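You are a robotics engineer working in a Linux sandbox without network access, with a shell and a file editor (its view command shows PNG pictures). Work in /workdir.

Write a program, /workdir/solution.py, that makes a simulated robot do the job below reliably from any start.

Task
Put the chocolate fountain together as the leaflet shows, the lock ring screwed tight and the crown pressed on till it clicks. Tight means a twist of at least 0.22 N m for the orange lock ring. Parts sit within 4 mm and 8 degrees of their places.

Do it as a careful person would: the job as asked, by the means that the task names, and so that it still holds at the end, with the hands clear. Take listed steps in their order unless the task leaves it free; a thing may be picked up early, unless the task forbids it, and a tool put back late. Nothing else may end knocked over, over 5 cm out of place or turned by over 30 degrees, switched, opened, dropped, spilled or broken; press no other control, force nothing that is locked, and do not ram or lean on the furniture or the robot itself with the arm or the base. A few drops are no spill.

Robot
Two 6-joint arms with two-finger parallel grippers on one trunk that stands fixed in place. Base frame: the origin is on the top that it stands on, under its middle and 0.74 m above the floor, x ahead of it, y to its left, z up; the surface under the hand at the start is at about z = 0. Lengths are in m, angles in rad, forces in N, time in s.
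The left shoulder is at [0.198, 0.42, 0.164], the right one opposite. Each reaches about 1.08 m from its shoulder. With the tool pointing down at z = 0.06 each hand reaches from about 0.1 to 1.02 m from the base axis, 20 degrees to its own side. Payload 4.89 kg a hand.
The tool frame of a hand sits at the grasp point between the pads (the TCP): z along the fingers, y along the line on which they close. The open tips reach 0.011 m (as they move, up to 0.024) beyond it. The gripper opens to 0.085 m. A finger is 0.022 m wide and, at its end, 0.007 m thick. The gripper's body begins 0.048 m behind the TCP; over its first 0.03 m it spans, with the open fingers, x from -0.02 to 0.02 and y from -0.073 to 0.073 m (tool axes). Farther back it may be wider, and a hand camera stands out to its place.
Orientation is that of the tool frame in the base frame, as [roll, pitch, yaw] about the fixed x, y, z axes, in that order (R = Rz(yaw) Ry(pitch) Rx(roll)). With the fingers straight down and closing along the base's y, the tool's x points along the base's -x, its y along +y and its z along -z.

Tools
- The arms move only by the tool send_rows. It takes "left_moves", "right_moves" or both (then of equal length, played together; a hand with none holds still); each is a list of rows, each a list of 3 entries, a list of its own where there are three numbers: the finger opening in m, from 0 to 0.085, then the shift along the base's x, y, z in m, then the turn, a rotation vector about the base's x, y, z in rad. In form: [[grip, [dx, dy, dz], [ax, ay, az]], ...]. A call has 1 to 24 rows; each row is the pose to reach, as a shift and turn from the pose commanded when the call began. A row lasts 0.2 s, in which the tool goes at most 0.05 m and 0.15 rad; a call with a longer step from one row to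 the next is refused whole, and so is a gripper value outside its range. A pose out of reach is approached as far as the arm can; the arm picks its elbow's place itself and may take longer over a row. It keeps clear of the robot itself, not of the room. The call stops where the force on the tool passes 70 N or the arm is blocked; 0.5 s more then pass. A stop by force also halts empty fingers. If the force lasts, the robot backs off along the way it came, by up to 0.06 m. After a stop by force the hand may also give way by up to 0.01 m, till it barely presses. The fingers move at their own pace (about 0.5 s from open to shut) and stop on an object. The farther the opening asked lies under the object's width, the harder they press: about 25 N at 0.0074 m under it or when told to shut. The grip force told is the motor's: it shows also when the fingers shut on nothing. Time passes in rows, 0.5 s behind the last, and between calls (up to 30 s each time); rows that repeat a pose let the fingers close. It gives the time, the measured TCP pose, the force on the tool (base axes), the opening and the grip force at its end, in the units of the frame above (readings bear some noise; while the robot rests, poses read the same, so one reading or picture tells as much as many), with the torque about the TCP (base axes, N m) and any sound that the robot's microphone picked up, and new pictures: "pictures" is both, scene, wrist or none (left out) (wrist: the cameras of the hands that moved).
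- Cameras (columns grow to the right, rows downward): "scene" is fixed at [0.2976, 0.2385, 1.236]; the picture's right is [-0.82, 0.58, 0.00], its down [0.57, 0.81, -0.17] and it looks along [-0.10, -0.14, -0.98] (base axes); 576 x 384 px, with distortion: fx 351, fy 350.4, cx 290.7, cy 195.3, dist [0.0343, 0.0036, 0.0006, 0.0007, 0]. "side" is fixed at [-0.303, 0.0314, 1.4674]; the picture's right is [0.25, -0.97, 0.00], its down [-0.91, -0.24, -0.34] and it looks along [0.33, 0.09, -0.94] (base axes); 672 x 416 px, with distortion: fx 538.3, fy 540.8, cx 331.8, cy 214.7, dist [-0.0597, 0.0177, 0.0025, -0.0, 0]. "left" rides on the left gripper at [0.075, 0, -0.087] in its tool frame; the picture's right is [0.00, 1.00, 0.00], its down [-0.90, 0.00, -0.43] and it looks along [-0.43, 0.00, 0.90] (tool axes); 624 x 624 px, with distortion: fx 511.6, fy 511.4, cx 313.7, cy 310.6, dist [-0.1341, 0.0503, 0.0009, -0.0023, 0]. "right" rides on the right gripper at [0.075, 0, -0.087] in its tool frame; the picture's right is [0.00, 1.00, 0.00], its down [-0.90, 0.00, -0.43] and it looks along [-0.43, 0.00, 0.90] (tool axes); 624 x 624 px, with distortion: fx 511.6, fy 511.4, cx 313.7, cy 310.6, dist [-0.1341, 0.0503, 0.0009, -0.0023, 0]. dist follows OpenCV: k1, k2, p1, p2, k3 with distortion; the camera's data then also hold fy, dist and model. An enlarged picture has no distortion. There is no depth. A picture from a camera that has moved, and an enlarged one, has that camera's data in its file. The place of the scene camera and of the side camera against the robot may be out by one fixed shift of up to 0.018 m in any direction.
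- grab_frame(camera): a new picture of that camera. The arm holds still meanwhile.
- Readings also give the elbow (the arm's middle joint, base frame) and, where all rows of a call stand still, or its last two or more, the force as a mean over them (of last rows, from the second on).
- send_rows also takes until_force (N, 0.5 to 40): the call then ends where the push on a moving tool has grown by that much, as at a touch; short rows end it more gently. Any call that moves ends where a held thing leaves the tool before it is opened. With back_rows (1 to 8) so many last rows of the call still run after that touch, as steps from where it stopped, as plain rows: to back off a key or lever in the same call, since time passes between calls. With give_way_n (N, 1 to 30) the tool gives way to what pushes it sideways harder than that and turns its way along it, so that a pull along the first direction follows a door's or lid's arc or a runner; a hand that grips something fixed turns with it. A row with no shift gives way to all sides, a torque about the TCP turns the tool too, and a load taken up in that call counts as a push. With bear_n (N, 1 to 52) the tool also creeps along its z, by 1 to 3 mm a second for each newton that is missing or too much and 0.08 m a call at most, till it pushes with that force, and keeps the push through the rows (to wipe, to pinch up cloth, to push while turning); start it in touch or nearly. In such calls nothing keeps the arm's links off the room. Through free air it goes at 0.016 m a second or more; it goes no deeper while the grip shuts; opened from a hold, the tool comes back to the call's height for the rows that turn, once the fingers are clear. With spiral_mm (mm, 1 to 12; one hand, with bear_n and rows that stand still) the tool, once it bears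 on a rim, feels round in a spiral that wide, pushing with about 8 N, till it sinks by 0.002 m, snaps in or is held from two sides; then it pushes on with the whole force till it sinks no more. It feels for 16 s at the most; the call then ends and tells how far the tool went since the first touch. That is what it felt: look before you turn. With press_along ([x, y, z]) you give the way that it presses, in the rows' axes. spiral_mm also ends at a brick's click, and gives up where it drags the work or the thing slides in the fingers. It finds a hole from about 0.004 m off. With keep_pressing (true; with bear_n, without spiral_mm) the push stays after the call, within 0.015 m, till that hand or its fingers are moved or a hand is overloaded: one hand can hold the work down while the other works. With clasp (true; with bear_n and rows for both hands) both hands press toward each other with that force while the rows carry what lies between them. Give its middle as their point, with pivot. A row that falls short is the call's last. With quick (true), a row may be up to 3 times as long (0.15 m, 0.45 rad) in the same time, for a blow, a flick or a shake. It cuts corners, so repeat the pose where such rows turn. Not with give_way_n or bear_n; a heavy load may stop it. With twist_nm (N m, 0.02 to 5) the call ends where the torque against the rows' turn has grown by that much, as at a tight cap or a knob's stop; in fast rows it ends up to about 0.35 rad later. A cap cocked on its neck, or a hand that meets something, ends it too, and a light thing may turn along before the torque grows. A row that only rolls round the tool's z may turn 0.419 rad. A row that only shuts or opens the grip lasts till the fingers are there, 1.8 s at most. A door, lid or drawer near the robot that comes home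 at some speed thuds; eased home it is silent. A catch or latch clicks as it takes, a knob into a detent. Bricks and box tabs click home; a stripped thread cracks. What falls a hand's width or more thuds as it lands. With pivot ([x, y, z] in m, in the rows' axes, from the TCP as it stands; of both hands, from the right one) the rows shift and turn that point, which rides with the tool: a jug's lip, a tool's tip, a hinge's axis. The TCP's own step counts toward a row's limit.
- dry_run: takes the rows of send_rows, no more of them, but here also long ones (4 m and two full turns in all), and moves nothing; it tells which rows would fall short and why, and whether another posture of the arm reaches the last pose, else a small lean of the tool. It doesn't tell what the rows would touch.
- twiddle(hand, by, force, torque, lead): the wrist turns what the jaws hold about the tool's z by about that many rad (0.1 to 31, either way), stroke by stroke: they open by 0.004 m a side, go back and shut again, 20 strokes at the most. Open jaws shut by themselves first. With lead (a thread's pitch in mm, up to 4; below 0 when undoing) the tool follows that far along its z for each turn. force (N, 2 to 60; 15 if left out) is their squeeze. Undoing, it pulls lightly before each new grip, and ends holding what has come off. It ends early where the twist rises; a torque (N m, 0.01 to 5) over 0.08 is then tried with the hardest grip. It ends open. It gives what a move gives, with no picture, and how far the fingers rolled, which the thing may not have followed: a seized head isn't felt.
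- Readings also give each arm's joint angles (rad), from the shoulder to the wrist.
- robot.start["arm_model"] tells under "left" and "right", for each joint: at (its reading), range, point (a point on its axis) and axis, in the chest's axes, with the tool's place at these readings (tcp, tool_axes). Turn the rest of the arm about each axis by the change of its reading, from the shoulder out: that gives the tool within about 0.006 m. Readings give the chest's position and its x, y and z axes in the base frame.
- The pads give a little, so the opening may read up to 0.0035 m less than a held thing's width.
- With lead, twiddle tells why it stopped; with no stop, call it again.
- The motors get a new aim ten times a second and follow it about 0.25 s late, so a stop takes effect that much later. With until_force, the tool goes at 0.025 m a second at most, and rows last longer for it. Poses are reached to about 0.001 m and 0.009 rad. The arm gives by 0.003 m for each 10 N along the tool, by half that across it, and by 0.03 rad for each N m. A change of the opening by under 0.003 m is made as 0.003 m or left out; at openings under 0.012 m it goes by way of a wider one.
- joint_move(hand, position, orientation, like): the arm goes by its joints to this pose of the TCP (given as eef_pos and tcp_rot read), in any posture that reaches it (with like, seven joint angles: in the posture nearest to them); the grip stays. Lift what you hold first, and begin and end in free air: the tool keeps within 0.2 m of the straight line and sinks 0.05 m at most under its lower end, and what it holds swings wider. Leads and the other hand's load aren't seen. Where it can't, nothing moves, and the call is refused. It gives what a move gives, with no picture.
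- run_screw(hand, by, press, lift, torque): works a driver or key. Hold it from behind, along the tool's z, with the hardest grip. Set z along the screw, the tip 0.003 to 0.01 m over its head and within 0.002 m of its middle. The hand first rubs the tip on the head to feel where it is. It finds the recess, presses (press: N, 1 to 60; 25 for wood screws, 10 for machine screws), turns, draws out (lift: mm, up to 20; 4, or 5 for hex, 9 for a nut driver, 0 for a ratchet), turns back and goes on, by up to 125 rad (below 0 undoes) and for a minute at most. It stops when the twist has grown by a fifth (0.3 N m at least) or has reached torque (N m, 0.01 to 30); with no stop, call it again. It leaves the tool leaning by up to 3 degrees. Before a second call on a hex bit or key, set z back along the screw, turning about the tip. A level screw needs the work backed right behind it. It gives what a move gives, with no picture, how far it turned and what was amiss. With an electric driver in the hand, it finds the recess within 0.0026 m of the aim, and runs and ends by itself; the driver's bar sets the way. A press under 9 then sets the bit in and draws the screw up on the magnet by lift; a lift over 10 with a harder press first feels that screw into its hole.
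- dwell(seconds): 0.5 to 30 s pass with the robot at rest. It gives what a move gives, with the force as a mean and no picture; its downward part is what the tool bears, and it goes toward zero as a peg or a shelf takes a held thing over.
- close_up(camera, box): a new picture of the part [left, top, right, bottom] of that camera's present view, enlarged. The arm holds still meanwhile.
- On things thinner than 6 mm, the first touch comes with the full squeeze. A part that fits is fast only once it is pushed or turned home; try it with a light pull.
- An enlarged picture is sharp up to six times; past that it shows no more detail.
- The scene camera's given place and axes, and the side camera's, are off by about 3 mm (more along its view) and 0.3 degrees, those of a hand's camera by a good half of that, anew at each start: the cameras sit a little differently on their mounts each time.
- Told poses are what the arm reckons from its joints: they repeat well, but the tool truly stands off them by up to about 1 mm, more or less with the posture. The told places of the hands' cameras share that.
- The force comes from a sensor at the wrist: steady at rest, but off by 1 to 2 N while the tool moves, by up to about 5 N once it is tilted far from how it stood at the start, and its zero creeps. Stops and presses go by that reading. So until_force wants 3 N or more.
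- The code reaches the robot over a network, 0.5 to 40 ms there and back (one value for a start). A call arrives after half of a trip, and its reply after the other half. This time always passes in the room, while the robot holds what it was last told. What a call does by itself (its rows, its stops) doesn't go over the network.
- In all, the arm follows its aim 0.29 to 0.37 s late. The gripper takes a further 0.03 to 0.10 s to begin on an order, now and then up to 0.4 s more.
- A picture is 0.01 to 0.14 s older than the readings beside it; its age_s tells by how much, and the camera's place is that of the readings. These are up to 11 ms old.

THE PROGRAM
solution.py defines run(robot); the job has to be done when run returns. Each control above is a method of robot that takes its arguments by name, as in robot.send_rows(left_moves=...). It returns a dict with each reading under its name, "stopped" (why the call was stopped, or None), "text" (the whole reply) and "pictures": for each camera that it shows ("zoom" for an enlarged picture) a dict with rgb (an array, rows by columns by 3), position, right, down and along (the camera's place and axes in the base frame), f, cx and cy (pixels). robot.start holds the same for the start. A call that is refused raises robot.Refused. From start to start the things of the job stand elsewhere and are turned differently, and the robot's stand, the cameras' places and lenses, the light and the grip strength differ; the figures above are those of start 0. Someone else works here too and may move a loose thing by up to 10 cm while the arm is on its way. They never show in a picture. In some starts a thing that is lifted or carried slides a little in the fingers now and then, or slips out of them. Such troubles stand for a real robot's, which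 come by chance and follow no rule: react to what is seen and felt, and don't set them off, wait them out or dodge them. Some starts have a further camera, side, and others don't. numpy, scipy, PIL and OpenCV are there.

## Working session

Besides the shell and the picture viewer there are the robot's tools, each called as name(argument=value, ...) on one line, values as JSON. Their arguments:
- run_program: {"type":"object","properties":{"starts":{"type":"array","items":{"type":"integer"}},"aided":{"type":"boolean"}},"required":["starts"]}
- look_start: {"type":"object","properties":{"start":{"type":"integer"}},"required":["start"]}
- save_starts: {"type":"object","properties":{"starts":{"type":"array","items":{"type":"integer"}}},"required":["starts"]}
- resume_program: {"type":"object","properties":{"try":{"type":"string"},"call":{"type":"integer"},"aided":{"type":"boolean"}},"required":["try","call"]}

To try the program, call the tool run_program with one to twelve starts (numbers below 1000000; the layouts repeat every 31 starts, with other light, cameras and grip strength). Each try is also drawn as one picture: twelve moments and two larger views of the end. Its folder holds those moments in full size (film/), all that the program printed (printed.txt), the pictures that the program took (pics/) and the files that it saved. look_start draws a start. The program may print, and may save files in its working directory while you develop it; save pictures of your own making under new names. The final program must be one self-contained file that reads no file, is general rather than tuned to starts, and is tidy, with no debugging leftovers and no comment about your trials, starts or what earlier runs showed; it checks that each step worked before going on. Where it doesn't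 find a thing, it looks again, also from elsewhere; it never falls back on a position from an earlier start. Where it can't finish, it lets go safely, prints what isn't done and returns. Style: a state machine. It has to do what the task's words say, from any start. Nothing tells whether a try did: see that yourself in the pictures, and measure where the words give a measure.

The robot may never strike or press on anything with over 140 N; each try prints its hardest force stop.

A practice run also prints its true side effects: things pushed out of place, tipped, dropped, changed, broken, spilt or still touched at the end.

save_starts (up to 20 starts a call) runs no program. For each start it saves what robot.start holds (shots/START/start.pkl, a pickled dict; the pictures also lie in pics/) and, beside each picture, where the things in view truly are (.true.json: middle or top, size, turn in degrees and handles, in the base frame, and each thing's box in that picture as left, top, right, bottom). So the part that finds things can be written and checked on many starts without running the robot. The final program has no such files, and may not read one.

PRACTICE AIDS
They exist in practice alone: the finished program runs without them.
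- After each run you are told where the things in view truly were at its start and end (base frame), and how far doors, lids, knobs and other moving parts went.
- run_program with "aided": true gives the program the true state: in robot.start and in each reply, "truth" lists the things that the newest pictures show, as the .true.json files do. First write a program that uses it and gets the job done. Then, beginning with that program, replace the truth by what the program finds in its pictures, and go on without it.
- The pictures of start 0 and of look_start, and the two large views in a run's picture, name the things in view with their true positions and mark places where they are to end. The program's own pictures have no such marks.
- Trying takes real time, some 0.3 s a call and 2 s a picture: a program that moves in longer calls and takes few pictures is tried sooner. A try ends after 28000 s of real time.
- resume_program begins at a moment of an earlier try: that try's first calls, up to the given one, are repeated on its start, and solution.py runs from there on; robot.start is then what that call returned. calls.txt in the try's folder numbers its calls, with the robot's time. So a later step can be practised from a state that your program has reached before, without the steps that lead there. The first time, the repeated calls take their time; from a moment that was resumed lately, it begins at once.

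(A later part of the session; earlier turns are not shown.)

```bash
cd /workdir && cat src/00_head.py src/10_parts.py
```

```text
"""Puts the chocolate fountain together as its leaflet shows.

The hand cameras find the parts and measure them by fitting their outlines. A model of both arms and of the
room chooses grips and paths. Force, sound and a further look check each step. The job itself is the state
machine `Assembly` at the end of this file. Lengths are in m and angles in rad, unless marked as mm.
"""
from collections import Counter
from contextlib import suppress
from copy import copy
from dataclasses import dataclass, field, replace
from functools import cached_property
from itertools import islice, zip_longest

import cv2
import numpy as np
from scipy.spatial.transform import Rotation, Slerp

MM = 0.001
UP = np.array([0.0, 0.0, 1.0])


# ---------------------------------------------------------------------------------------------------- geometry

def length(v):
    return np.linalg.norm(v, axis=-1)


def unit(v):
    return v / np.maximum(length(v), 1e-12)[..., None]


def dot(a, b):
    return np.sum(a * b, axis=-1)


def flat(v):
    """A point or a direction without its height."""
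    return np.array([v[0], v[1], 0.0])


def turn(rotvec):
    return Rotation.from_rotvec(rotvec).as_matrix()


def rotvec_of(matrix):
    return Rotation.from_matrix(matrix).as_rotvec()


def circle(count):
    """Unit vectors spread evenly round the z axis."""
    angle = 2 * np.pi * (np.arange(count) + 0.5) / count
    return np.stack([np.cos(angle), np.sin(angle), 0 * angle], axis=1)


def square(reach, pitch):
    """A level grid of points round the origin."""
    steps = np.arange(pitch / 2 - reach, reach, pitch)
    return np.array([(x, y, 0.0) for x in steps for y in steps])


def segment_distance(points, starts, ends):
    """Distances (..., points, segments) from points (..., points, 3) to segments (..., segments, 3)."""
    run = (ends - starts)[..., None, :, :]
    offset = points[..., :, None, :] - starts[..., None, :, :]
    share = np.clip(dot(offset, run) / (dot(run, run) + 1e-12), 0, 1)
    return length(offset - share[..., None] * run)


@dataclass(frozen=True, eq=False)
class Pose:
    """A place p with axes R (as columns)."""
    p: np.ndarray
    R: np.ndarray = field(default_factory=lambda: np.eye(3))

    @staticmethod
    def along(p, axis):
        """The pose at p whose z lies along the axis."""
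        hinge = np.cross(UP, axis)
        angle = np.arctan2(length(hinge), axis[2])
        return Pose(np.array(p, float), turn(angle * (unit(hinge) if length(hinge) > 1e-9 else np.eye(3)[0])))

    @property
    def axis(self):
        return self.R[:, 2]

    @property
    def lean(self):
        return float(np.arccos(np.clip(self.R[2, 2], -1, 1)))

    @property
    def stands(self):
        return self.lean < 0.7

    @property
    def lies(self):
        return 0.7 <= self.lean < 2.6

    def angle_to(self, other):
        return length(rotvec_of(other.R @ self.R.T))

    def outward(self, local):
        return self.p + np.asarray(local) @ self.R.T

    def inward(self, points):
        return (np.asarray(points) - self.p) @ self.R

    def carry(self, local):
        """Where a pose given in this one's axes is."""
        return Pose(self.outward(local.p), self.R @ local.R)

    def relate(self, other):
        """Another pose in this one's axes."""
        return Pose(self.inward(other.p), self.R.T @ other.R)

    @property
    def inverse(self):
        return Pose(-self.p @ self.R, self.R.T)

    def shifted(self, shift):
        return Pose(self.p + shift, self.R)

    def raised(self, height):
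        return self.shifted(height * UP)


ORIGIN = Pose(np.zeros(3))


def tool_axes(yaw, tilt=0.0):
    """Fingers down, the camera trailing behind the heading. A negative tilt brings it over the fingertips."""
    return turn(yaw * UP) @ turn([0.0, -tilt, 0.0]) @ np.diag([-1.0, 1.0, -1.0])


# --------------------------------------------------------------------------------------------------- the parts

class Solid:
    """A solid of revolution round z. Each profile is a closed, anticlockwise row of (radius, height) in m."""

    GRAIN = 0.2 * MM
    CREASE = np.cos(np.radians(24))
    MIDDLE = 0.45

    def __init__(self, profiles, ripple=0.0):
        """The ripple tells how far the real shape strays from a round one."""
        self.profiles, self.ripple = profiles, ripple
        self.corners = np.vstack(profiles)
        self.runs = np.vstack([np.roll(profile, -1, axis=0) - profile for profile in profiles])
        self.normals = unit(self.runs[:, ::-1] * [1, -1])
        runs_before = np.vstack([profile - np.roll(profile, 1, axis=0) for profile in profiles])
        self.normals_before = unit(runs_before[:, ::-1] * [1, -1])
        self.radius, self.height = self.corners.max(axis=0)
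        self.raster = np.zeros((int(self.height / self.GRAIN) + 4, int(self.radius / self.GRAIN) + 4), np.uint8)
        for profile in profiles:
            cv2.fillPoly(self.raster, [np.round(profile / self.GRAIN + [0, 1]).astype(np.int32)], 1)

    @property
    def slender(self):
        return self.height > 2 * self.radius

    def widest(self, low, high):
        """Its greatest radius between two heights."""
        rows = self.raster[max(int(low / self.GRAIN), 0):int(high / self.GRAIN) + 2]
        return np.flatnonzero(rows.any(axis=0)).max() * self.GRAIN

    @cached_property
    def steps(self):
        """Radii and heights of a few cylinders, standing on its foot, that cover it."""
        levels = np.array([0, 0.25, 0.45, 0.6, 1]) * self.height
        return list({self.widest(low, self.height): high for low, high in zip(levels, levels[1:])}.items())

    def middle(self, pose):
        """Where its centre of mass is, roughly."""
        return pose.outward(self.MIDDLE * self.height * UP)

    def _middle_height(self, dip):
        return ((self.corners - [0, self.MIDDLE * self.height]) @ [np.cos(dip), np.sin(dip)]).max()

    @cached_property
    def dip(self):
        """How steeply its axis runs down toward its top when it lies on its side."""
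        return min(np.radians(np.arange(-15, 15, 0.1)), key=self._middle_height)

    def tipped(self, heading, dip):
        """Its pose on the table with its middle over the origin, and its axis dipping toward the heading."""
        axis = np.cos(dip) * heading - np.sin(dip) * UP
        return Pose.along(self._middle_height(dip) * UP - self.MIDDLE * self.height * axis, axis)

    def lying(self, heading):
        return self.tipped(heading, self.dip)

    @property
    def upside_down(self):
        return Pose(self.height * UP, turn([0, np.pi, 0]))

    def blocks(self, eye, points):
        """Does the solid lie between the eye and each of the points? All are in the solid's own axes."""
        middle = self.height / 2 * UP
        ball = np.hypot(self.radius, self.height / 2)
        rays = unit(eye - points)
        nearest = dot(middle - points, rays)
        first = np.maximum(nearest - ball, 0.0)
        steps = np.minimum(first[:, None] + np.arange(0, 2 * ball, 0.8 * MM), length(eye - points)[:, None])
        x, y, z = (points[:, [i]] + steps * rays[:, [i]] for i in range(3))
        rows = np.clip(z / self.GRAIN + 1.5, 0, self.raster.shape[0] - 1).astype(int)
        columns = np.minimum(np.hypot(x, y) / self.GRAIN + 0.5, self.raster.shape[1] - 1).astype(int)
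        return self.raster[rows, columns].any(axis=1)

    def _round_samples(self, eye, spots, count):
        """Points round the circles through (radius, height) spots: the spots' indices and the outward ways."""
        counts = (count * np.sqrt(spots[:, 0] / 0.02)).astype(int) // 2 * 2
        facing = turn(np.arctan2(eye[1], eye[0]) * UP)
        return np.repeat(np.arange(len(spots)), counts), np.vstack([circle(n) for n in counts]) @ facing.T

    @staticmethod
    def _in_space(pairs, outward):
        return pairs[:, :1] * outward + pairs[:, 1:] * UP

    def outline(self, eye, count):
        """Points and tangents of the edges that show from the eye, about count of them round a 20 mm circle."""
        index, outward = self._round_samples(eye, self.corners, count)
        points = self._in_space(self.corners[index], outward)
        after, before = (self._in_space(normals[index], outward) for normals in (self.normals, self.normals_before))
        lit = [dot(normal, eye - points) > 0 for normal in (after, before)]
        shows = (lit[0] != lit[1]) | (lit[0] & (dot(after, before) < self.CREASE))
        creases = points[shows], np.cross(UP, outward[shows]), unit(after + before)[shows]

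        counts = np.round(length(self.runs) * count / 0.126).astype(int) * (np.abs(self.normals[:, 0]) > 0.3)
        index = np.repeat(np.arange(len(counts)), counts)
        share = np.concatenate([(np.arange(n) + 0.5) / max(n, 1) for n in counts])
        spots = self.corners[index] + share[:, None] * self.runs[index]
        slope = self.normals[index, 1] / self.normals[index, 0]
        cosine = (spots[:, 0] - slope * (eye[2] - spots[:, 1])) / (length(eye[:2]) + 1e-9)
        grazed = np.tile(np.flatnonzero(np.abs(cosine) < 0.97), 2)
        angle = np.arctan2(eye[1], eye[0]) + np.arccos(cosine[grazed]) * np.repeat([1, -1], len(grazed) // 2)
        outward = np.stack([np.cos(angle), np.sin(angle), 0 * angle], axis=1)
        limbs = [self._in_space(pairs, outward)
                 for pairs in (spots[grazed], unit(self.runs)[index[grazed]], self.normals[index[grazed]])]

        points, tangents, normals = (np.vstack(both) for both in zip(creases, limbs))
        free = ~self.blocks(eye, points + 0.5 * MM * normals)
        return points[free], tangents[free]

    def surface(self, eye):
        """Points on the faces that show from the eye."""
        counts = np.round(length(self.runs) / (5 * MM) + 0.15).astype(int)
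        face = np.repeat(np.arange(len(counts)), counts)
        share = np.concatenate([(np.arange(n) + 0.5) / max(n, 1) for n in counts])
        spots = self.corners[face] + share[:, None] * self.runs[face]
        index, outward = self._round_samples(eye, spots, 14)
        points, normals = (self._in_space(pairs[index], outward) for pairs in (spots, self.normals[face]))
        facing = dot(normals, unit(eye - points)) > 0.35
        return points[facing][~self.blocks(eye, (points + 0.5 * MM * normals)[facing])]


class Screw(Solid):
    """A core with thin flights round it. Seen along the axis, they fill its outline; from the side, the core shows."""

    def __init__(self, envelope, core, flights):
        """The flights run between two heights."""
        super().__init__([envelope])
        self.core, self.flights = Solid([core]), flights

    def outline(self, eye, count):
        """Where the flights make the outline ragged, it is given fewer points."""
        pieces = []
        for (points, tangents), filled in ((super().outline(eye, count), True), (self.core.outline(eye, count), False)):
            steepness = np.abs(unit(eye - points)[:, 2])
            ragged = (steepness < 0.75) & (np.searchsorted(self.flights, points[:, 2]) == 1)
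            shows = ((steepness > 0.5) == filled) & (~ragged | (np.arange(len(points)) % 3 == 0))
            pieces.append((points[shows], tangents[shows]))
        return tuple(np.vstack(both) for both in zip(*pieces))

    def surface(self, eye):
        return self.core.surface(eye)


@dataclass(eq=False)
class Part:
    """A part of the fountain. Heights are counted from its own foot, except for seat."""
    name: str
    colour: str
    solid: Solid
    seat: float                 # the height of its foot above the table once it is fitted
    grip_width: float = 0.0
    grip_low: float = 0.0       # the fingertips go down to here
    mouth: float = 0.0          # the height of its foot above the table when it first meets the fountain

    @property
    def floors(self):
        """The heights at which it can stand when loose."""
        return {AUGER: [BLOCK_FLOOR], COLUMN: [0.0, BLOCK_FLOOR]}.get(self, [0.0])

    @property
    def tumbles(self):
        """The poses at the origin in which a short part can come to rest after a fall, other than upright."""
        poses = [self.solid.lying(heading) for heading in circle(16)]
        return {RING: poses[:8], CROWN: poses}.get(self, []) + [self.solid.upside_down] * (self in TIERS + [CROWN])


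def make_part(name, colour, profile, *sizes, ripple=0.0):
    """A part from figures in mm."""
    return Part(name, colour, Solid([np.array(profile, float) * MM], ripple * MM), *(size * MM for size in sizes))


def tier_profile(bore, skirt, top):
    """A collar with a domed skirt round it."""
    collar, dome = bore + 4.7, top - 14
    curve = [(collar + (skirt - collar) * share, dome * (1 - share ** 2.7)) for share in np.linspace(1, 0, 9)]
    lining = [(r - 1.5, z - 1.5) for r, z in curve[-2:0:-1]] + [(skirt - 2, 0)]
    return curve + [(collar, top - 0.6), (collar - 0.6, top), (bore, top), (bore, top - 16.5)] + lining


BASE = make_part("base", "dark", [
    (0, 0), (74.8, 0), (71.8, 49.8), (20, 55), (20, 90.8), (18.9, 92), (17.3, 92), (16.4, 91), (16.4, 72), (5.4, 72),
    (5.4, 58), (0, 58)], 0)
BASIN = make_part("basin", "steel", [
    (21, 0), (76, 0), (85, 31.1), (82.8, 31.1), (76.6, 6.2), (24, 2), (24, 22), (20.4, 22)], 55, 48, 8, 92)
RING = make_part("lock ring", "orange", [(20.4, 0), (26.5, 0), (26.5, 14), (20.4, 14)], 77, 53.7, 2.5, 92)
AUGER = Part("auger", "white", Screw(
    MM * np.array([(0, 0), (4, 0), (4, 25), (7.9, 33), (7.9, 122), (5, 129), (5, 150.5), (0, 150.5)]),
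    MM * np.array([(0, 0), (4, 0), (4, 130), (5, 130), (5, 150.5), (0, 150.5)]),
    MM * np.array([25, 129])), *MM * np.array([58, 10, 133, 92]))
COLUMN = make_part("column", "steel", [
    (8.5, 0), (15.8, 0), (16, 20), (21, 20), (21, 48), (18, 51), (18, 80), (15, 83), (15, 108), (12, 111), (12, 132),
    (10.8, 132.3), (10, 142), (8.5, 142)], 72, 23.5, 112, 209)
LARGE_TIER = make_part("large tier", "steel", tier_profile(18.3, 65.8, 36), 103.3, 45.6, 24, 214)
MEDIUM_TIER = make_part("medium tier", "steel", tier_profile(15.3, 52.9, 33), 138, 39.6, 21, 214)
SMALL_TIER = make_part("small tier", "steel", tier_profile(12.3, 40.8, 30), 169, 33.6, 18, 214)
CROWN = make_part("crown", "purple", [
    (11, 0), (15.9, 0), (15.6, 11), (20.4, 24), (18.4, 24), (12.6, 12), (10.9, 8)], 204, 41.3, 3, 214, ripple=0.7)

BLOCK_FLOOR = 6 * MM        # the floor of the drying block's holes
TIERS = [LARGE_TIER, MEDIUM_TIER, SMALL_TIER]
LEAFLET_ORDER = [BASE, BASIN, RING, AUGER, COLUMN, *TIERS, CROWN]


def stacked(parts):
    """The fountain that parts make when they sit in their places."""
    solid = Solid([profile + [0, part.seat] for part in parts for profile in part.solid.profiles])
    return Part("fountain", parts[:2][-1].colour, solid, 0.0)
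```

```bash
cd /workdir && cat src/15_vision.py src/20_robot_model.py
```

```text
# ------------------------------------------------------------------------------------------------------ seeing

FOUND = 0.85                # the least merit of a match that is taken for real from close by


class Lens:
    """How a camera maps directions to pixels."""

    def __init__(self, picture):
        self.focal = np.array([picture["f"], picture.get("fy", picture["f"])])
        self.centre = np.array([picture["cx"], picture["cy"]])
        self.distortion = np.array(picture.get("dist", np.zeros(5)), float)
        self.shape = picture["rgb"].shape[:2]

    def project(self, points):
        """The pixels (column, row) of points in the camera's axes."""
        x, y = np.moveaxis(np.clip(points[..., :2] / np.maximum(points[..., 2:], 1e-6), -1.3, 1.3), -1, 0)
        k1, k2, p1, p2, k3 = self.distortion
        r2 = x * x + y * y
        stretch = 1 + r2 * (k1 + r2 * (k2 + r2 * k3))
        bent = [x * stretch + 2 * p1 * x * y + p2 * (r2 + 2 * x * x),
                y * stretch + 2 * p2 * x * y + p1 * (r2 + 2 * y * y)]
        return np.stack(bent, axis=-1) * self.focal + self.centre

    def rays(self, pixels):
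        """Directions, in the camera's axes, that these pixels look along."""
        rays = np.ones((len(pixels), 3))
        rays[:, :2] = 0
        for _ in range(8):
            rays[:, :2] += (pixels - self.project(rays)) / self.focal
        return unit(rays)


def nearest(pixels, shape):
    """The rows and columns of the nearest pixels; beyond the picture's border, those at the border."""
    return tuple(np.clip(pixels[..., 1 - i] + 0.5, 0, shape[i] - 1).astype(int) for i in (0, 1))


def pick(image, pixels):
    return image[nearest(pixels, image.shape)]


def colour_masks(rgb):
    """Which pixels have which colour. The green table serves as the reference for the camera's tint."""
    light = np.log(cv2.GaussianBlur(rgb.astype(np.float32), (0, 0), 1.2) + 6)
    red, blue = light[..., 0] - light[..., 1], light[..., 2] - light[..., 1]
    table = (red < -0.11) & (blue < 0.02) & (blue > red - 0.02)
    level = light[..., 1] - (np.median(light[table][:, 1]) if table.sum() > 500 else 4.5)
    orange = (red > 0.55) & (blue < -0.3)
    purple = (blue > 0.3) & (red > -0.1)
    plain = ~(table | orange | purple)
    return {"table": table & (level > -1.0), "orange": orange, "purple": purple, "dark": plain & (level < -0.1),
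            "steel": plain & (level > -0.45), "white": plain & (level > -0.1) & (red < 0.3) & (blue > -0.36),
            "any": np.ones_like(plain)}


@dataclass
class Match:
    """Where a solid was seen, and which share of its edges and of its faces looked as they should."""
    pose: Pose
    edges: float = 0.0
    colour: float = 0.0
    doubt: float = np.inf       # how far its place may be off
    shown: float = 0.0          # the share of its outline that was in view

    @property
    def merit(self):
        return self.edges + 0.5 * self.colour

    @property
    def confirms(self):
        """Is it good enough for a thing that was expected about there?"""
        return self.merit > FOUND or self.edges > 0.6

    def unless(self, other, lead):
        """This match, unless the edges of the other one are better by more than the lead."""
        return other if other.edges > self.edges + lead else self


def merit_of(match):
    return match.merit


class View:
    """A picture, the pose of its camera, and the mask of those pixels that the robot does not hide."""

    WAYS = 8
    EDGE = 0.03

    def __init__(self, lens, camera, rgb, clear):
        self.lens, self.camera, self.rgb, self.clear = lens, camera, rgb, clear
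        self.colours = colour_masks(rgb)
        self.light = cv2.GaussianBlur(np.log(rgb.astype(np.float32) + 20), (0, 0), 0.8)

    def project(self, points):
        return self.lens.project(self.camera.inward(points))

    def pixel_size(self, point):
        return length(point - self.camera.p) / self.lens.focal[0]

    @cached_property
    def reduced(self):
        """The same view with a third of the pixels each way."""
        rgb, hidden = (cv2.resize(image, None, fx=1 / 3, fy=1 / 3, interpolation=cv2.INTER_AREA)
                       for image in (self.rgb, 255 * (~self.clear).astype(np.uint8)))
        (f, fy), (cx, cy) = self.lens.focal / 3, (self.lens.centre - 1) / 3
        lens = Lens({"rgb": rgb, "f": f, "fy": fy, "cx": cx, "cy": cy, "dist": self.lens.distortion})
        return View(lens, self.camera, rgb, hidden == 0)

    @cached_property
    def edge_maps(self):
        """For each way that an edge may face: near 1 close to such an edge, near 0 on plain or busy ground."""
        by_column, by_row = (cv2.Sobel(self.light, cv2.CV_32F, *order, scale=1 / 8) for order in ((1, 0), (0, 1)))
        angles = np.pi * np.arange(self.WAYS, dtype=np.float32) / self.WAYS
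        slopes = np.array([length(by_column * np.cos(a) + by_row * np.sin(a)) for a in angles])
        edges = np.clip((slopes - 1.6 * np.roll(slopes, self.WAYS // 2, axis=0) - 0.01) / (1.5 * self.EDGE), 0, 1)
        spread = np.array([cv2.dilate(edge, np.ones((3, 3))) for edge in edges])
        return (spread - 0.6 * np.roll(spread, self.WAYS // 2, axis=0)) * self.clear

    def _outline(self, solid, pose, spacing):
        """Edge points, some pixels apart, and the ways across them in the picture."""
        count = np.clip(0.126 / (spacing * self.pixel_size(pose.p)), 16, 480 / spacing)
        points, tangents = solid.outline(pose.inward(self.camera.p), count)
        points = pose.outward(points)
        along = unit(self.project(points + 0.2 * MM * tangents @ pose.R.T) - self.project(points))
        return points, along[:, ::-1] * [-1, 1]

    def search(self, solid, colour, pose, shifts):
        """The best match of the solid at this pose, moved by one of the shifts."""
        points, across = self._outline(solid, pose, 10)
        ways = np.round(np.arctan2(across[:, 1], across[:, 0]) * self.WAYS / np.pi).astype(int) % self.WAYS
        pixels = self.project(points + shifts[:, None])
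        rows, columns = nearest(pixels, self.clear.shape)
        edges = self._share(self.edge_maps[ways, rows, columns], self.clear[rows, columns])
        best = np.argsort(-edges)[:12]
        colours = self._colour_contrast(solid, colour, pose, points, shifts[best])
        choice = np.argmax(edges[best] + 0.5 * colours)
        return Match(pose.shifted(shifts[best[choice]]), edges[best[choice]], colours[choice])

    @staticmethod
    def _share(good, shown):
        """The good share of what shows. It counts for less where little shows."""
        return (good * shown).sum(axis=-1) / np.maximum(shown.sum(axis=-1), 0.35 * shown.shape[-1] + 1)

    def _colour_contrast(self, solid, colour, pose, outline, shifts):
        """The share of the solid's faces that has the colour, less the share of its surroundings that has it."""
        faces = self.project(pose.outward(solid.surface(pose.inward(self.camera.p))) + shifts[:, None])
        hull = cv2.convexHull(self.project(outline).astype(np.float32))[:, 0]
        hull = np.vstack([hull, hull[:1]])
        gone = np.r_[0, np.cumsum(length(np.diff(hull, axis=0)))]
        rim = np.column_stack([np.interp(np.arange(40) * gone[-1] / 40, gone, side) for side in hull.T])
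        rim += 6 * unit(np.roll(rim, -1, axis=0) - np.roll(rim, 1, axis=0))[:, ::-1] * [1, -1]
        around = rim + (self.project(pose.p + shifts) - self.project(pose.p))[:, None]
        inside, outside = (self._share(pick(self.colours[colour], pixels), pick(self.clear, pixels))
                           for pixels in (faces, around))
        return inside - outside

    def _edge_offsets(self, pixels, across, reach):
        """How far the nearest clear edge lies from each pixel, and how clear it is (0 to 1)."""
        steps = np.arange(-reach - 1, reach + 1.1, 0.5)
        lines = (pixels[:, None] + steps[:, None] * across[:, None]).astype(np.float32)
        light = cv2.remap(self.light, lines, None, cv2.INTER_LINEAR, borderMode=cv2.BORDER_REPLICATE)
        slope = length(light[:, 2:] - light[:, :-2])
        before, here, after = slope[:, :-2], slope[:, 1:-1], slope[:, 2:]
        merit = np.sqrt(here) * ((here >= before) & (here > after)) * np.exp(-(steps[2:-2] / reach) ** 2)
        best = np.arange(len(pixels)), merit.argmax(axis=1)
        vertex = 0.25 * (after - before)[best] / np.maximum((2 * here - before - after)[best], 1e-6)
        strength = np.clip(here[best] / self.EDGE - 0.6, 0, 1) * (merit[best] > 0)
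        return steps[2:-2][best[1]] + np.clip(vertex, -0.25, 0.25), strength

    def fit(self, solid, colour, pose, shifts, turns=(), pivot=0.0):
        """Lay the solid's outline on the picture's edges.

        The solid is free to move along the shifts, and to turn by the turns about the point of its axis at the
        height pivot. The length of each of these vectors tells how much is to be expected.
        """
        shifts, turns = np.reshape(shifts, (-1, 3)), np.reshape(turns, (-1, 3))
        gone = np.zeros(len(shifts) + len(turns))
        for reach in (5, 4, 3, 2, 2, 2):
            points, across = self._outline(solid, pose, 4)
            pixels = self.project(points)
            shown = pick(self.clear, pixels)
            if shown.sum() < 20:
                return Match(pose)
            offsets, strength = self._edge_offsets(pixels, across, reach)
            hinge = pose.outward(pivot * UP)
            motions = [shift + 0 * points for shift in shifts] + [np.cross(axis, points - hinge) for axis in turns]
            effects = np.stack([dot(self.project(points + 0.01 * m) - pixels, across) * 100 for m in motions], axis=1)
            step = 0 * gone
            for _ in range(4):
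                misses = offsets - effects @ step
                weights = 0.3 * shown * strength / (1 + (misses / (0.3 * reach)) ** 2)
                firmness = effects.T @ (weights[:, None] * effects) + np.eye(len(gone))
                step = np.linalg.solve(firmness, effects.T @ (weights * offsets) - gone)
            gone += step
            spin = turn(step[len(shifts):] @ turns)
            pose = Pose(hinge + spin @ (pose.p - hinge) + step[:len(shifts)] @ shifts, spin @ pose.R)
        spread = shifts.T @ np.linalg.inv(firmness)[:len(shifts), :len(shifts)] @ shifts
        edges = self._share(strength * (np.abs(misses) < 1), shown)
        contrast = self._colour_contrast(solid, colour, pose, points, np.zeros((1, 3)))[0]
        return Match(pose, edges, contrast, np.sqrt(np.trace(spread)), shown.mean())

    def scan(self, part, rest, cells):
        """Matches, the best first, of a part that rests on one of the table's cells as it does at the origin."""
        mark = rest.outward(0.8 * part.solid.height * UP)
        reach = int(0.7 * min(part.solid.radius, 0.03) / self.pixel_size(cells.mean(axis=0) + mark)) + 5
        coloured = cv2.blur((self.colours[part.colour] & self.clear).astype(np.float32), (2 * reach + 1,) * 2) > 0.1
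        cells = cells[pick(coloured & self.clear, self.project(cells + mark))]
        tiles = np.round(cells / 0.06)
        matches = []
        for tile in np.unique(tiles, axis=0):
            inside = cells[np.all(tiles == tile, axis=1)]
            middle = inside.mean(axis=0)
            shifts = (inside[:, None] - middle + square(0.005, 0.0025)).reshape(-1, 3)
            matches.append(self.search(part.solid, part.colour, rest.shifted(middle), shifts))
        return sorted(matches, key=merit_of, reverse=True)

    def scan_lying(self, part, cells):
        """Matches, the best first, of a slender part that lies on one of the table's cells."""
        solid, coloured = part.solid, self.colours[part.colour] & self.clear
        middles = cells + 0.8 * solid.radius * UP
        middles = middles[pick(coloured, self.project(middles))]
        streaks = []
        for heading in circle(72)[:36] if len(middles) else ():
            line = middles[:, None] + np.linspace(-0.42, 0.42, 7)[:, None] * solid.height * heading
            on, left, right = (pick(coloured, self.project(line + side * np.cross(UP, heading))).mean(axis=1)
                               for side in (0, solid.radius + 0.008, -solid.radius - 0.008))
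            merits = on - np.maximum(left, right)
            streaks.append((merits.max(), flat(middles[merits.argmax()]), heading))
        streaks.sort(key=lambda streak: -streak[0])
        matches = [self.search(solid, part.colour, solid.lying(way).shifted(middle), square(0.024, 0.002))
                   for merit, middle, heading in streaks[:8] if merit > 0.5 for way in (heading, -heading)]
        return sorted(matches, key=merit_of, reverse=True)

    def locate(self, solid, colour, poses, shifts, turns=(), pivot=0.0, reach=0.012):
        """Search round the poses along the first two of the shifts, then fit the best match.

        A coarse search can take one circle of the outline for the next, so a poor match is searched anew finely.
        """
        def best_in(view, poses, reach):
            steps = square(reach, 1.3 * view.pixel_size(poses[0].p))[:, :2] @ unit(np.array(shifts[:2]))
            found = max((view.search(solid, colour, pose, steps) for pose in poses), key=merit_of)
            return view.fit(solid, colour, found.pose, shifts, turns, pivot)

        pixel = self.pixel_size(poses[0].p)
        coarse = self.reduced if pixel < 0.8 * MM else self
        fine = self if solid.ripple < 2 * pixel else coarse
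        match = fine.fit(solid, colour, best_in(coarse, poses, reach).pose, shifts, turns, pivot)
        if match.edges < 0.65 and fine is not coarse and reach > 0.005:
            match = match.unless(best_in(fine, [match.pose], 0.007), 0.1)
        return match

    def locate_resting(self, part, pose):
        """A loose part that rests in about this pose. A slender one may lean in its hole, or be propped up."""
        solid, spot = part.solid, flat(part.solid.middle(pose))
        sliding, middle = np.diag([3, 3, 0.2]) * MM, solid.MIDDLE * solid.height

        def locate(poses, *freedom, **options):
            return self.locate(solid, part.colour, poses, *freedom, pivot=middle, **options)

        if pose.stands:
            plain = max((locate([Pose(spot + floor * UP)], sliding) for floor in part.floors), key=merit_of)
            if not solid.slender or plain.pose.p[2] < BLOCK_FLOOR / 2:
                return plain
            axes = [unit(UP + slope) for slope in square(0.105, 0.03) if length(slope) < 0.11]
            poses = [Pose.along(spot + (BLOCK_FLOOR + middle) * UP - middle * axis, axis) for axis in axes]
            return plain.unless(locate(poses, sliding, 0.02 * np.eye(3)[:2]), 0.05)
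        if not pose.lies:
            return locate([solid.upside_down.shifted(spot)], sliding)
        step = min(4 * MM / solid.height, 0.1)
        headings = [turn(angle * UP) @ unit(flat(pose.axis)) for angle in np.arange(-3, 4) * step]
        poses = [solid.lying(way).shifted(spot) for way in headings]
        unmoved = locate(poses[3:4], 0.7 * sliding, [0.5 * step * UP], reach=MM)
        plain = unmoved.unless(locate(poses, sliding, [step * UP]), 0.05)
        if not solid.slender:
            return plain
        poses = [solid.tipped(way, dip).shifted(spot) for way in headings[1::2] for dip in np.arange(-7, 8) * 0.06]
        askew = locate(poses, 3 * MM * np.eye(3), [step * UP, 0.04 * np.cross(UP, headings[3])])
        return plain.unless(askew, 0.12) if abs(askew.pose.lean - plain.pose.lean) > 0.05 else plain


# ------------------------------------------------------------------------------------------ the robot's shape

SHOULDER_HEIGHT, UPPER_ARM, FOREARM, WRIST_SIDE, WRIST_LINK, HAND_LENGTH = 0.164, 0.425, 0.392, 0.134, 0.1, 0.2422
JOINT_MARGIN = 0.06
FULL_OPENING = 0.085
PAD_HALF_WIDTH = 0.011
GAZE = 0.22                 # the middle of what the fingers leave free of a picture lies this far from the tool's z

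# The outline (x, z) of the hand's underside between the fingers, in the tool frame.
UNDERSIDE = MM * np.array([(-55, -82), (-20, -78), (-20, -48), (20, -48), (20, -78), (98, -78)])

# The camera mast between the arms as capsules (starts, ends, radii): its foot, its neck, its pole and its plate.
MAST = (np.array([[(0, 0, 0), (0, 0, 0.03), (0, 0, 0.09)] + [(-0.15, y, 0.099) for y in (-0.018, 0, 0.018)]]),
        np.array([[(0, 0, 0.03), (0, 0, 0.07), (-0.22, 0, 1)] + [(0.066, y, 0.099) for y in (-0.018, 0, 0.018)]]),
        np.array([0.053, 0.04, 0.025, 0.012, 0.012, 0.012]))


def fingertip(opening):
    """How far the fingertips reach beyond the TCP: the fingers swing on links 57 mm long."""
    return 0.011 + 0.94 * (np.sqrt(0.05715 ** 2 - (opening / 2 - 0.0049) ** 2) - 0.043)


def hand_spheres(opening):
    """Spheres (x, y, z, radius) that cover the hand, in the tool frame."""
    half, tip = opening / 2, fingertip(opening)
    spheres = [(0, 0, z, 0.04) for z in (-0.125, -0.16, -0.2)]
    spheres += [(0.081, 0, -0.098, 0.024), (0.05, 0, -0.112, 0.015), (-0.04, 0, -0.1, 0.026), (0, 0, -0.072, 0.024)]
    for side in (-1, 1):
        spheres += [(0, side * 0.03, -0.072, 0.024), (0, side * 0.055, -0.068, 0.022),
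                    (0, side * (half / 2 + 0.037), -0.046, 0.02), (0, side * (half + 0.02), tip - 0.046, 0.018),
                    (0, side * (half + 0.006), tip - 0.022, 0.014), (0.006, side * (half + 0.003), tip - 0.005, 0.007),
                    (-0.006, side * (half + 0.003), tip - 0.005, 0.007)]
    return np.array(spheres)


def finger_blocks(opening):
    """The corners of convex blocks that cover the fingers, in the tool frame."""
    half, tip = opening / 2, fingertip(opening)
    sections = [(0.012, [(half - 0.001, tip + 0.001), (half + 0.009, tip + 0.001), (half - 0.001, -0.06),
                         (half + 0.02, -0.06)]),
                (0.014, [(half + 0.004, tip - 0.012), (half + 0.016, tip - 0.012), (half + 0.02, tip - 0.04),
                         (half + 0.004, tip - 0.04)]),
                (0.02, [(half, tip - 0.04), (half + 0.028, tip - 0.036), (half / 2 + 0.058, -0.046), (0.075, -0.07),
                        (0.004, -0.06)])]
    return [np.array([(x, side * y, z) for y, z in section for x in (-depth, depth)])
            for depth, section in sections for side in (-1, 1)]


class Kinematics:
    """One six-joint arm in its working posture: elbow up, wrist outward. The two arms mirror each other."""

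    def __init__(self, model):
        self.foot = flat(model["point"][0])
        self.mirror = -np.sign(self.foot[1])
        self.limits = self.six(model["range"])

    @staticmethod
    def six(values):
        """The robot tells of seven joints, of which the third is fixed."""
        return np.delete(np.array(values, float), 2, axis=0)

    def _heading(self, q1):
        ahead = np.stack([np.cos(q1), self.mirror * np.sin(q1), 0 * q1], axis=-1)
        return ahead, self.mirror * np.cross(UP, ahead)

    def solve(self, places, axes):
        """Joint angles (n, 6) for tool poses; a row is NaN where its pose is out of reach."""
        tool_x, tool_z = axes[..., 0], axes[..., 2]
        wrist = places - HAND_LENGTH * tool_z - self.foot
        with np.errstate(invalid="ignore"):
            q1 = np.arctan2(self.mirror * wrist[:, 1], wrist[:, 0]) - np.arcsin(WRIST_SIDE / length(wrist[:, :2]))
            ahead, side = self._heading(q1)
            dip = np.arctan2(-dot(tool_z, ahead), -tool_z[..., 2])
            link = np.cos(dip)[:, None] * ahead - np.sin(dip)[:, None] * UP
            out = dot(wrist, ahead) - WRIST_LINK * np.cos(dip)
            high = wrist[:, 2] - SHOULDER_HEIGHT + WRIST_LINK * np.sin(dip)
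            q3 = np.arccos((out ** 2 + high ** 2 - UPPER_ARM ** 2 - FOREARM ** 2) / (2 * UPPER_ARM * FOREARM))
            q2 = np.arctan2(out, high) - np.arctan2(FOREARM * np.sin(q3), UPPER_ARM + FOREARM * np.cos(q3))
            q5 = np.arccos(dot(tool_z, side))
            q6 = np.arctan2(-self.mirror * dot(tool_x, np.cross(tool_z, link)), -dot(tool_x, link))
        q = np.stack([q1, q2, q3, q2 + q3 - dip, q5, q6], axis=1)
        usable = np.all((q > self.limits[:, 0] + JOINT_MARGIN) & (q < self.limits[:, 1] - JOINT_MARGIN), axis=1)
        usable &= (length(wrist[:, :2]) > WRIST_SIDE + 0.012) & (q3 > 0.25) & (np.abs(q5 - np.pi / 2) < 1.25)
        q[~usable] = np.nan
        return q

    def solve_poses(self, poses):
        return self.solve(np.array([pose.p for pose in poses]), np.array([pose.R for pose in poses]))

    def forward(self, q):
        """Tool places, tool axes and the links' capsules (starts, ends, radii) for joint angles (n, 6).

        The capsules are: foot, base, shoulder, upper arm, forearm, elbow and the two wrist links.
        """
        q1, q2, q3, q4, q5, q6 = (q[:, [i]] for i in range(6))
        ahead, side = self._heading(q1[:, 0])
        foot = self.foot + 0 * ahead
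        shoulder = foot + SHOULDER_HEIGHT * UP
        elbow = shoulder + UPPER_ARM * (np.sin(q2) * ahead + np.cos(q2) * UP)
        wrist = elbow + FOREARM * (np.sin(q2 + q3) * ahead + np.cos(q2 + q3) * UP)
        dip = q2 + q3 - q4
        link = np.cos(dip) * ahead - np.sin(dip) * UP
        tool_z = np.cos(q5) * side - np.sin(q5) * (np.sin(dip) * ahead + np.cos(dip) * UP)
        tool_x = -np.cos(q6) * link - self.mirror * np.sin(q6) * np.cross(tool_z, link)
        knee = wrist + WRIST_SIDE * side
        places = knee + WRIST_LINK * link + HAND_LENGTH * tool_z
        capsules = [(foot, foot + 0.02 * UP, 0.075), (foot + 0.06 * UP, foot + 0.184 * UP, 0.06),
                    (shoulder + 0.038 * side, shoulder + 0.158 * side, 0.06),
                    (shoulder + 0.138 * side, elbow + 0.138 * side, 0.05),
                    (elbow + 0.007 * side, wrist + 0.007 * side, 0.038),
                    (elbow + 0.02 * side, elbow + 0.155 * side, 0.06),
                    (wrist - 0.013 * side, wrist + 0.127 * side, 0.04),
                    (knee - 0.01 * link, knee + 0.11 * link, 0.04)]
        starts, ends, radii = zip(*capsules)
        axes = np.stack([tool_x, np.cross(tool_z, tool_x), tool_z], axis=2)
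        return places, axes, (np.stack(starts, axis=1), np.stack(ends, axis=1), np.array(radii))


def beads(capsules, which, count):
    """Spheres strung along some of the capsules: centres (n, spheres, 3) and radii."""
    starts, ends, radii = capsules
    share = np.linspace(0, 1, count)[None, None, :, None]
    centres = starts[:, which, None] * (1 - share) + ends[:, which, None] * share
    return centres.reshape(len(starts), -1, 3), np.repeat(radii[which], count)


def gaps_to_capsules(centres, radii, capsules, which=slice(None)):
    """The least gap (n,) between spheres and capsules."""
    starts, ends, thickness = capsules
    distance = segment_distance(centres, starts[:, which], ends[:, which])
    return (distance - radii[:, None] - thickness[which]).min(axis=(1, 2))


def screened(eye, points, centres, radii):
    """Does one of the spheres lie between the eye and each of the points?"""
    along = unit(points - eye) @ (centres - eye).T
    near = dot(centres - eye, centres - eye) - along ** 2 < radii ** 2
    return np.any(near & (along > 0) & (along < length(points - eye)[:, None]), axis=1)
```

```bash
cd /workdir && cat src/30_room.py src/40_arm.py
```

```text
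# --------------------------------------------------------------------------------------- the room and paths

LEAFLET_WIDTH, LEAFLET_DEPTH = 0.42, 0.193
LEAFLET_TOP = np.array([0.153, 0.0, 0.265])     # the upper edge of its leaning face, from the lower one
CLUTTER_HEIGHT = 0.16       # nothing loose on the table is taller


@dataclass
class Room:
    """What an arm has to keep clear of, apart from itself."""
    other_arm: tuple            # its capsules
    posts: np.ndarray           # upright cylinders on the table: x, y, radius, height
    leaflet: Pose               # the middle of its lower edge, x pointing away from the robot; or None
    bounds: np.ndarray          # the least and the greatest x and y

    def gaps(self, centres, radii):
        """The least gap (n,) between spheres and the things on the table or the walls."""
        gap = np.minimum(centres[..., :2] - self.bounds[0], self.bounds[1] - centres[..., :2]).min(axis=-1)
        if len(self.posts):
            beside = length(centres[..., None, :2] - self.posts[:, :2]) - self.posts[:, 2]
            above = centres[..., None, 2] - self.posts[:, 3]
            outside = np.hypot(np.maximum(beside, 0), np.maximum(above, 0))
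            gap = np.minimum(gap, (outside + np.minimum(np.maximum(beside, above), 0)).min(axis=-1))
        if self.leaflet is not None:
            x, y, z = np.moveaxis(self.leaflet.inward(centres), -1, 0)
            face = (z * LEAFLET_TOP[0] - x * LEAFLET_TOP[2]) / length(LEAFLET_TOP)
            sides = [face, -x, x - LEAFLET_DEPTH, z - LEAFLET_TOP[2], np.abs(y) - LEAFLET_WIDTH / 2]
            gap = np.minimum(gap, np.max(sides, axis=0) - 0.008)
        return (gap - radii).min(axis=1)

    def spare(self, spheres, mast, other_arm, things):
        """The room (n,) that spheres have beyond these margins."""
        return np.min([gaps_to_capsules(*spheres, MAST) - mast, gaps_to_capsules(*spheres, self.other_arm) - other_arm,
                       self.gaps(*spheres) - things], axis=0)


class Planner:
    """Tells how much room one arm has in given postures, and finds paths between them."""

    LINK_MARGIN = 0.033
    SHUN = 0.15                 # the joints keep this far from a shunned posture

    def __init__(self, kinematics, shunned, room, hand_room, opening, load=None):
        """The hand's room lacks those things that the hand is meant to work on."""
        self.kinematics, self.shunned, self.room, self.hand_room = kinematics, shunned, room, hand_room
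        self.hand = hand_spheres(opening)
        self.load = np.zeros((0, 4)) if load is None else load

    def clearance(self, q):
        """The room to spare (n,) beyond the needed margins; below zero, a posture is not allowed."""
        spare = np.full(len(q), -1.0)
        valid = np.flatnonzero(~np.isnan(q[:, 0]))
        for first in range(0, len(valid), 400):
            rows = valid[first:first + 400]
            spare[rows] = self._clearance(q[rows])
        return spare

    def _clearance(self, q):
        places, axes, own = self.kinematics.forward(q)
        hand, load = ((places[:, None] + np.einsum("nij,kj->nki", axes, spheres[:, :3]), spheres[:, 3])
                      for spheres in (self.hand, self.load))
        wrist = beads(own, [6, 7], 5)
        links = beads(own, [2, 3, 4, 5], 7)
        gaps = [gaps_to_capsules(*hand, own, [0, 3, 4]) - 0.03,
                gaps_to_capsules(*hand, own, [1]) - 0.045,
                gaps_to_capsules(*hand, own, [2]) - 0.022,
                gaps_to_capsules(*wrist, own, slice(0, 4)) - 0.045,
                (hand[0][..., 2] - hand[1])[:, hand[1] > 0.015].min(axis=1) - 0.008,
                (wrist[0][..., 2] - wrist[1]).min(axis=1) - 0.045]
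        gaps += [self.hand_room.spare(hand, mast=0.008, other_arm=0.048, things=0.005),
                 self.room.spare(wrist, mast=0.035, other_arm=0.052, things=0.03),
                 self.room.spare(links, mast=0.045, other_arm=0.052, things=self.LINK_MARGIN)]
        gaps += [0.1 * (length(q - posture) - self.SHUN) for posture in self.shunned]
        if len(self.load):
            gaps += [gaps_to_capsules(*load, own, slice(0, 5)) - 0.02,
                     self.hand_room.spare(load, mast=0.0, other_arm=0.02, things=0.004)]
        return np.min(gaps, axis=0)

    def clearance_of(self, poses):
        return self.clearance(self.kinematics.solve_poses(poses))

    def barred(self, a, b):
        """Does something by the arm's foot keep its shoulder from swinging between the postures a and b?"""
        headings = np.arange(-np.pi, np.pi, 0.03)
        shoulders = beads(self.kinematics.forward(np.outer(headings, np.eye(6)[0]))[2], [2], 7)
        blocked = headings[self.room.gaps(*shoulders) < self.LINK_MARGIN - 0.001]
        low, high = np.minimum(a[..., 0], b[..., 0]) + 0.1, np.maximum(a[..., 0], b[..., 0]) - 0.1
        return np.searchsorted(blocked, low) < np.searchsorted(blocked, high)

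    def _upright_leg(self, q, height):
        """The postures on the way straight up from q to a height."""
        places, axes, _ = self.kinematics.forward(q[None])
        rise = height - places[0, 2]
        if rise < 0.005:
            return q[None]
        steps = np.linspace(0, rise, int(rise / 0.012) + 2)[1:, None]
        leg = self.kinematics.solve(places + steps * UP, np.repeat(axes, len(steps), axis=0))
        return np.unwrap(np.vstack([q, leg]), axis=0)

    @staticmethod
    def _swing(a, b):
        weight = np.array([1.0, 1.0, 1.0, 0.6, 0.6, 0.3])
        return np.linspace(a, b, int(np.max(np.abs(b - a) * weight) / 0.025) + 2)

    def _lowest(self, q):
        places, axes, _ = self.kinematics.forward(q)
        spheres = np.vstack([self.hand, self.load])
        return (places[:, None, 2] + axes[:, 2] @ spheres[:, :3].T - spheres[:, 3]).min(axis=1)

    def route(self, start, goal):
        """Postures (n, 6) that lead up from start, across and down to goal; or None."""
        if self.barred(start, goal):
            return None
        ends = np.array([start, goal])
        near_ends = np.minimum(self.clearance(ends) - 0.003, 0.0)
        top = self.kinematics.forward(ends)[0][:, 2].max()
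        legs = []
        for height in [top] + [h for h in (0.16, 0.22, 0.28, 0.34, 0.4, 0.46, 0.52) if h > top + 0.02]:
            up, down = self._upright_leg(start, height), self._upright_leg(goal, height)
            if self.clearance(up).min() >= near_ends[0] and self.clearance(down).min() >= near_ends[1]:
                legs.append((up, down))
        legs.append((start[None], goal[None]))
        for wanted in (0.02, 0.0):
            for up, down in legs:
                across = self._swing(up[-1], down[-1])
                if self._passable(across, wanted):
                    return np.vstack([up, across, down[::-1]])
        for via in self._detours(start, goal):
            for up, down in legs[::-2]:
                first, second = self._swing(up[-1], via), self._swing(via, down[-1])
                if self._passable(first, 0.0) and self._passable(second, 0.0):
                    return np.vstack([up, first, second, down[::-1]])
        return None

    def _passable(self, q, wanted):
        """Is there the wanted room all along? Close to its ends a swing may be as tight and low as they are."""
        places = self.kinematics.forward(q)[0]
        gone = np.stack([length(places - places[end]) + 0.1 * np.abs(q - q[end]).max(axis=1) for end in (0, -1)])
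        lowest = self._lowest(q)
        if np.any(lowest < np.minimum(CLUTTER_HEIGHT + 0.015, (lowest[[0, -1], None] - 0.03 + 0.5 * gone).min(axis=0))):
            return False
        spare = self.clearance(q)
        return np.all(spare >= np.minimum(wanted, (spare[[0, -1], None] - 0.004 + 0.1 * gone).min(axis=0)))

    def _detours(self, start, goal):
        """Free and high postures to pass through, those that lengthen the way least first."""
        spread = np.array([0.7, 0.4, 0.4, 0.5, 0.4, 0.8])
        q = (start + goal) / 2 + spread * np.random.default_rng(0).normal(size=(500, 6))
        q = self.kinematics.solve(*self.kinematics.forward(q)[:2])
        q = q[self.clearance(q) > 0.02]
        q = q[self._lowest(q) > CLUTTER_HEIGHT + 0.015]
        return q[np.argsort(length(q - start) + length(q - goal))][:40]


# ------------------------------------------------------------------------------------------------------ an arm

class Setback(Exception):
    """A step did not go as meant."""


class FellShort(Setback):
    """An arm did not get to where it was sent."""


@dataclass
class Hold:
    """A part between the fingers."""
    part: Part
    pose: Pose                  # its pose in the tool frame
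    rest: Pose                  # the pose in which it is to be put down, were that at the origin

    @property
    def by_rim(self):
        """Is it pinched by its wall, rather than gripped across its axis?"""
        return abs(self.pose.axis[1]) > 0.5

    def spheres(self):
        """Spheres (x, y, z, radius) that cover the part, in the tool frame."""
        solid = self.part.solid
        if solid.slender:
            radius = solid.radius
            centres = np.linspace(radius, solid.height - radius, 9)[:, None] * UP
        else:
            radius = solid.height / 2
            centres = (solid.radius - 0.7 * radius) * circle(16) + radius * UP
        return np.column_stack([self.pose.outward(centres), np.full(len(centres), radius)])

    def tool_for(self, foot, yaw):
        """The tool pose, with this heading, that holds the part as it would rest on a point."""
        tool = self.rest.carry(self.pose.inverse)
        return Pose(foot, turn((yaw - np.arctan2(-tool.R[0, 1], tool.R[1, 1])) * UP)).carry(tool)

    def shortfall(self):
        """How far above its seat a tier has to be let go, lest the hand meet the top of the column."""
        if self.part.mouth < COLUMN.seat + COLUMN.solid.height - MM:
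            return 0.0
        outline = np.concatenate(np.linspace(UNDERSIDE[:-1], UNDERSIDE[1:], 30))
        points = self.pose.inward(np.insert(outline, 1, 0.0, axis=1))
        lowest = points[length(points[:, :2]) < 0.016, 2].min(initial=1.0)
        return max(self.part.mouth + 3 * MM - lowest - self.part.seat, 0.0)


def camera_of(picture):
    axes = np.stack([picture["right"], picture["down"], picture["along"]], axis=1)
    return Pose(np.array(picture["position"], float), Rotation.from_matrix(axes).as_matrix())


class Arm:
    """One arm with its fingers and its camera."""

    ROW_SHIFT, ROW_TURN, ROW_TIME, ROWS = 0.043, 0.125, 0.2, 24
    COARSE = 4                  # masks are worked out for every so many pixels

    def __init__(self, robot, name):
        self.robot, self.name = robot, name
        self.reply = robot.start
        self.kinematics = Kinematics(robot.start["arm_model"][name])
        self.grip = FULL_OPENING
        self.hold = None
        self.sounds = ""
        self.shunned = []           # postures that it has failed to get to
        picture = robot.start["pictures"][name]
        self.lens = Lens(picture)
        self.mount = self.pose.relate(camera_of(picture))
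        self.calibrated = False
        rows, columns = np.mgrid[tuple(slice(self.COARSE / 2 - 0.5, size, self.COARSE) for size in self.lens.shape)]
        self.rays = self.lens.rays(np.column_stack([columns.ravel(), rows.ravel()])).reshape(*rows.shape, 3)

    def read(self, what):
        return np.array(self.reply[f"{self.name}_{what}"], float)

    @property
    def pose(self):
        return Pose(self.read("eef_pos"), Rotation.from_euler("xyz", self.read("tcp_rot")).as_matrix())

    @property
    def joints(self):
        return Kinematics.six(self.read("joint angles"))

    @property
    def opening(self):
        return float(np.clip(self.read("grip_width"), 0, FULL_OPENING))

    @property
    def yaw(self):
        across = self.pose.R[:, 1]
        return np.arctan2(-across[0], across[1])

    @property
    def held_pose(self):
        return self.pose.carry(self.hold.pose)

    def grips(self, width):
        """Is something of this width between the shut fingers?"""
        return self.opening > max(width - 0.005, 0.4 * width)

    def way_to(self, pose):
        """How far the joint that turns most has to turn to reach the pose."""
        return np.abs(self.kinematics.solve_poses([pose]) - self.joints).max()

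    def handiest(self, poses, costs):
        """The poses of finite cost, the cheap and near ones first."""
        costs = costs + 0.06 * np.nan_to_num(np.abs(self.kinematics.solve_poses(poses) - self.joints)).sum(axis=1)
        return [poses[i] for i in np.argsort(costs) if costs[i] < np.inf]

    def send(self, rows, **options):
        """Send a row for each of these tool poses. Tells why the call was stopped, if it was."""
        start = self.pose
        moves = [[self.grip, np.round(row.p - start.p, 5).tolist(), np.round(rotvec_of(row.R @ start.R.T), 5).tolist()]
                 for row in rows]
        self.reply = self.robot.send_rows(**{f"{self.name}_moves": moves}, **options)
        self.sounds += str(self.reply.get("heard") or "")
        return self.reply["stopped"]

    def stand(self, rows, **options):
        return self.send([self.pose] * rows, **options)

        self.grip = float(np.clip(opening, 0, FULL_OPENING))
        self.stand(2)

    def calls_along(self, poses, pace):
        """The rows of each call on the way through the poses. Each call starts and ends gently."""
        poses = [self.pose] + poses
        places = np.array([pose.p for pose in poses])
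        axes = Rotation.from_matrix([pose.R for pose in poses])
        legs = np.maximum(length(np.diff(places, axis=0)) / self.ROW_SHIFT,
                          (axes[1:] * axes[:-1].inv()).magnitude() / self.ROW_TURN)
        gone = np.r_[0, np.cumsum(legs / pace + 1e-6)]
        ends = np.linspace(0, gone[-1], int(gone[-1] / (self.ROWS - 4)) + 2)
        for begin, end in zip(ends, ends[1:]):
            count = int(end - begin) + (3 if end - begin > 0.5 else 1)
            speeds = np.minimum(np.minimum(np.arange(1, count + 1), np.arange(count, 0, -1)), 2)
            marks = np.minimum(begin + (end - begin) * np.cumsum(speeds) / speeds.sum(), end)
            spots = np.column_stack([np.interp(marks, gone, places[:, i]) for i in range(3)])
            yield [Pose(*row) for row in zip(spots, Slerp(gone, axes)(marks).as_matrix())]

    def follow(self, poses, pace=1.0, **options):
        """Go through the poses in turn. Tells why it was stopped, if it was."""
        way = [self.pose]
        for rows in self.calls_along(poses, pace):
            stopped = self.send(rows, **options)
            way += rows
            if stopped and "passed its limit" in stopped:
                self.retreat(way)
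            if stopped:
                return stopped
            if length(self.pose.p - rows[-1].p) > 0.008 or self.pose.angle_to(rows[-1]) > 0.05:
                self.retreat(way)
                raise FellShort(f"the {self.name} arm fell short of its aim")
        return None

    def retreat(self, way):
        """Remember where on its way the arm could not go on, and go back a little."""
        here = np.argmin([length(pose.p - self.pose.p) + 0.3 * pose.angle_to(self.pose) for pose in way])
        onward = np.nan_to_num(self.kinematics.solve_poses(way[:here + 4][-1:])[0] - self.joints)
        self.shunned.append(self.joints + Planner.SHUN * unit(onward))
        for rows in self.calls_along(way[max(here - 2, 0):here + 1][::-1], 0.5):
            self.send(rows)

    def move(self, poses, pace=1.0):
        """Follow poses through free air."""
        stopped = self.follow(poses, pace)
        if stopped:
            raise Setback(f"the {self.name} arm was stopped: {stopped}")

    def rise(self, height, pace):
        """Go straight up by a height, or as far as the arm gets."""
        poses = [self.pose.raised(rise) for rise in np.linspace(0, height, 11)[1:]]
        reachable = np.isfinite(self.kinematics.solve_poses(poses)[:, 0]).cumprod().sum()
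        if reachable:
            with suppress(FellShort):
                self.move(poses[:reachable], pace)

    def feel(self, pose, speed, force):
        """Go slowly to a pose, or till a touch. Tells whether there was one."""
        stopped = self.follow([pose], speed * self.ROW_TIME / self.ROW_SHIFT, until_force=force)
        if stopped and "as was asked" not in stopped:
            raise Setback(f"the {self.name} arm was stopped: {stopped}")
        return bool(stopped)

    def unshaded(self):
        """The mask of those pixels that neither the fingers nor what they hold can hide."""
        shade = np.zeros(self.lens.shape, np.uint8)
        for corners in finger_blocks(self.opening):
            pixels = self.lens.project(self.mount.inward(corners))
            cv2.fillConvexPoly(shade, cv2.convexHull(np.round(pixels).astype(np.int32)), 1)
        shade[[0, -1]] = shade[:, [0, -1]] = 1
        return cv2.dilate(shade, np.ones((7, 7))) == 0

    def enlarged(self, coarse_mask):
        """A mask over the camera's rays as one over its pixels, with a margin."""
        mask = cv2.dilate(coarse_mask.reshape(self.rays.shape[:2]).astype(np.uint8), np.ones((3, 3)))
        return cv2.resize(mask, self.lens.shape[::-1], interpolation=cv2.INTER_NEAREST) > 0

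    def past_load(self):
        """The mask of those pixels that look past, or through the bore of, the part in the hand."""
        if self.hold is None:
            return np.ones(self.lens.shape, bool)
        camera = self.hold.pose.relate(self.mount)
        far = camera.outward(0.4 * self.rays.reshape(-1, 3))
        pieces = [self.hold.part.solid.blocks(camera.p, piece) for piece in np.array_split(far, 12)]
        return ~self.enlarged(np.concatenate(pieces))

    def view(self, clear):
        """The picture of the last reply."""
        return View(self.lens, self.pose.carry(self.mount), self.reply["pictures"][self.name]["rgb"], clear)

    def gazing(self, point, distance, yaw, slant):
        """The tool pose from which the camera looks at a point, slanting forward from the vertical."""
        axes = tool_axes(yaw, slant - GAZE)
        return Pose(point - distance * tool_axes(yaw, slant)[:, 2] - axes @ self.mount.p, axes)
```

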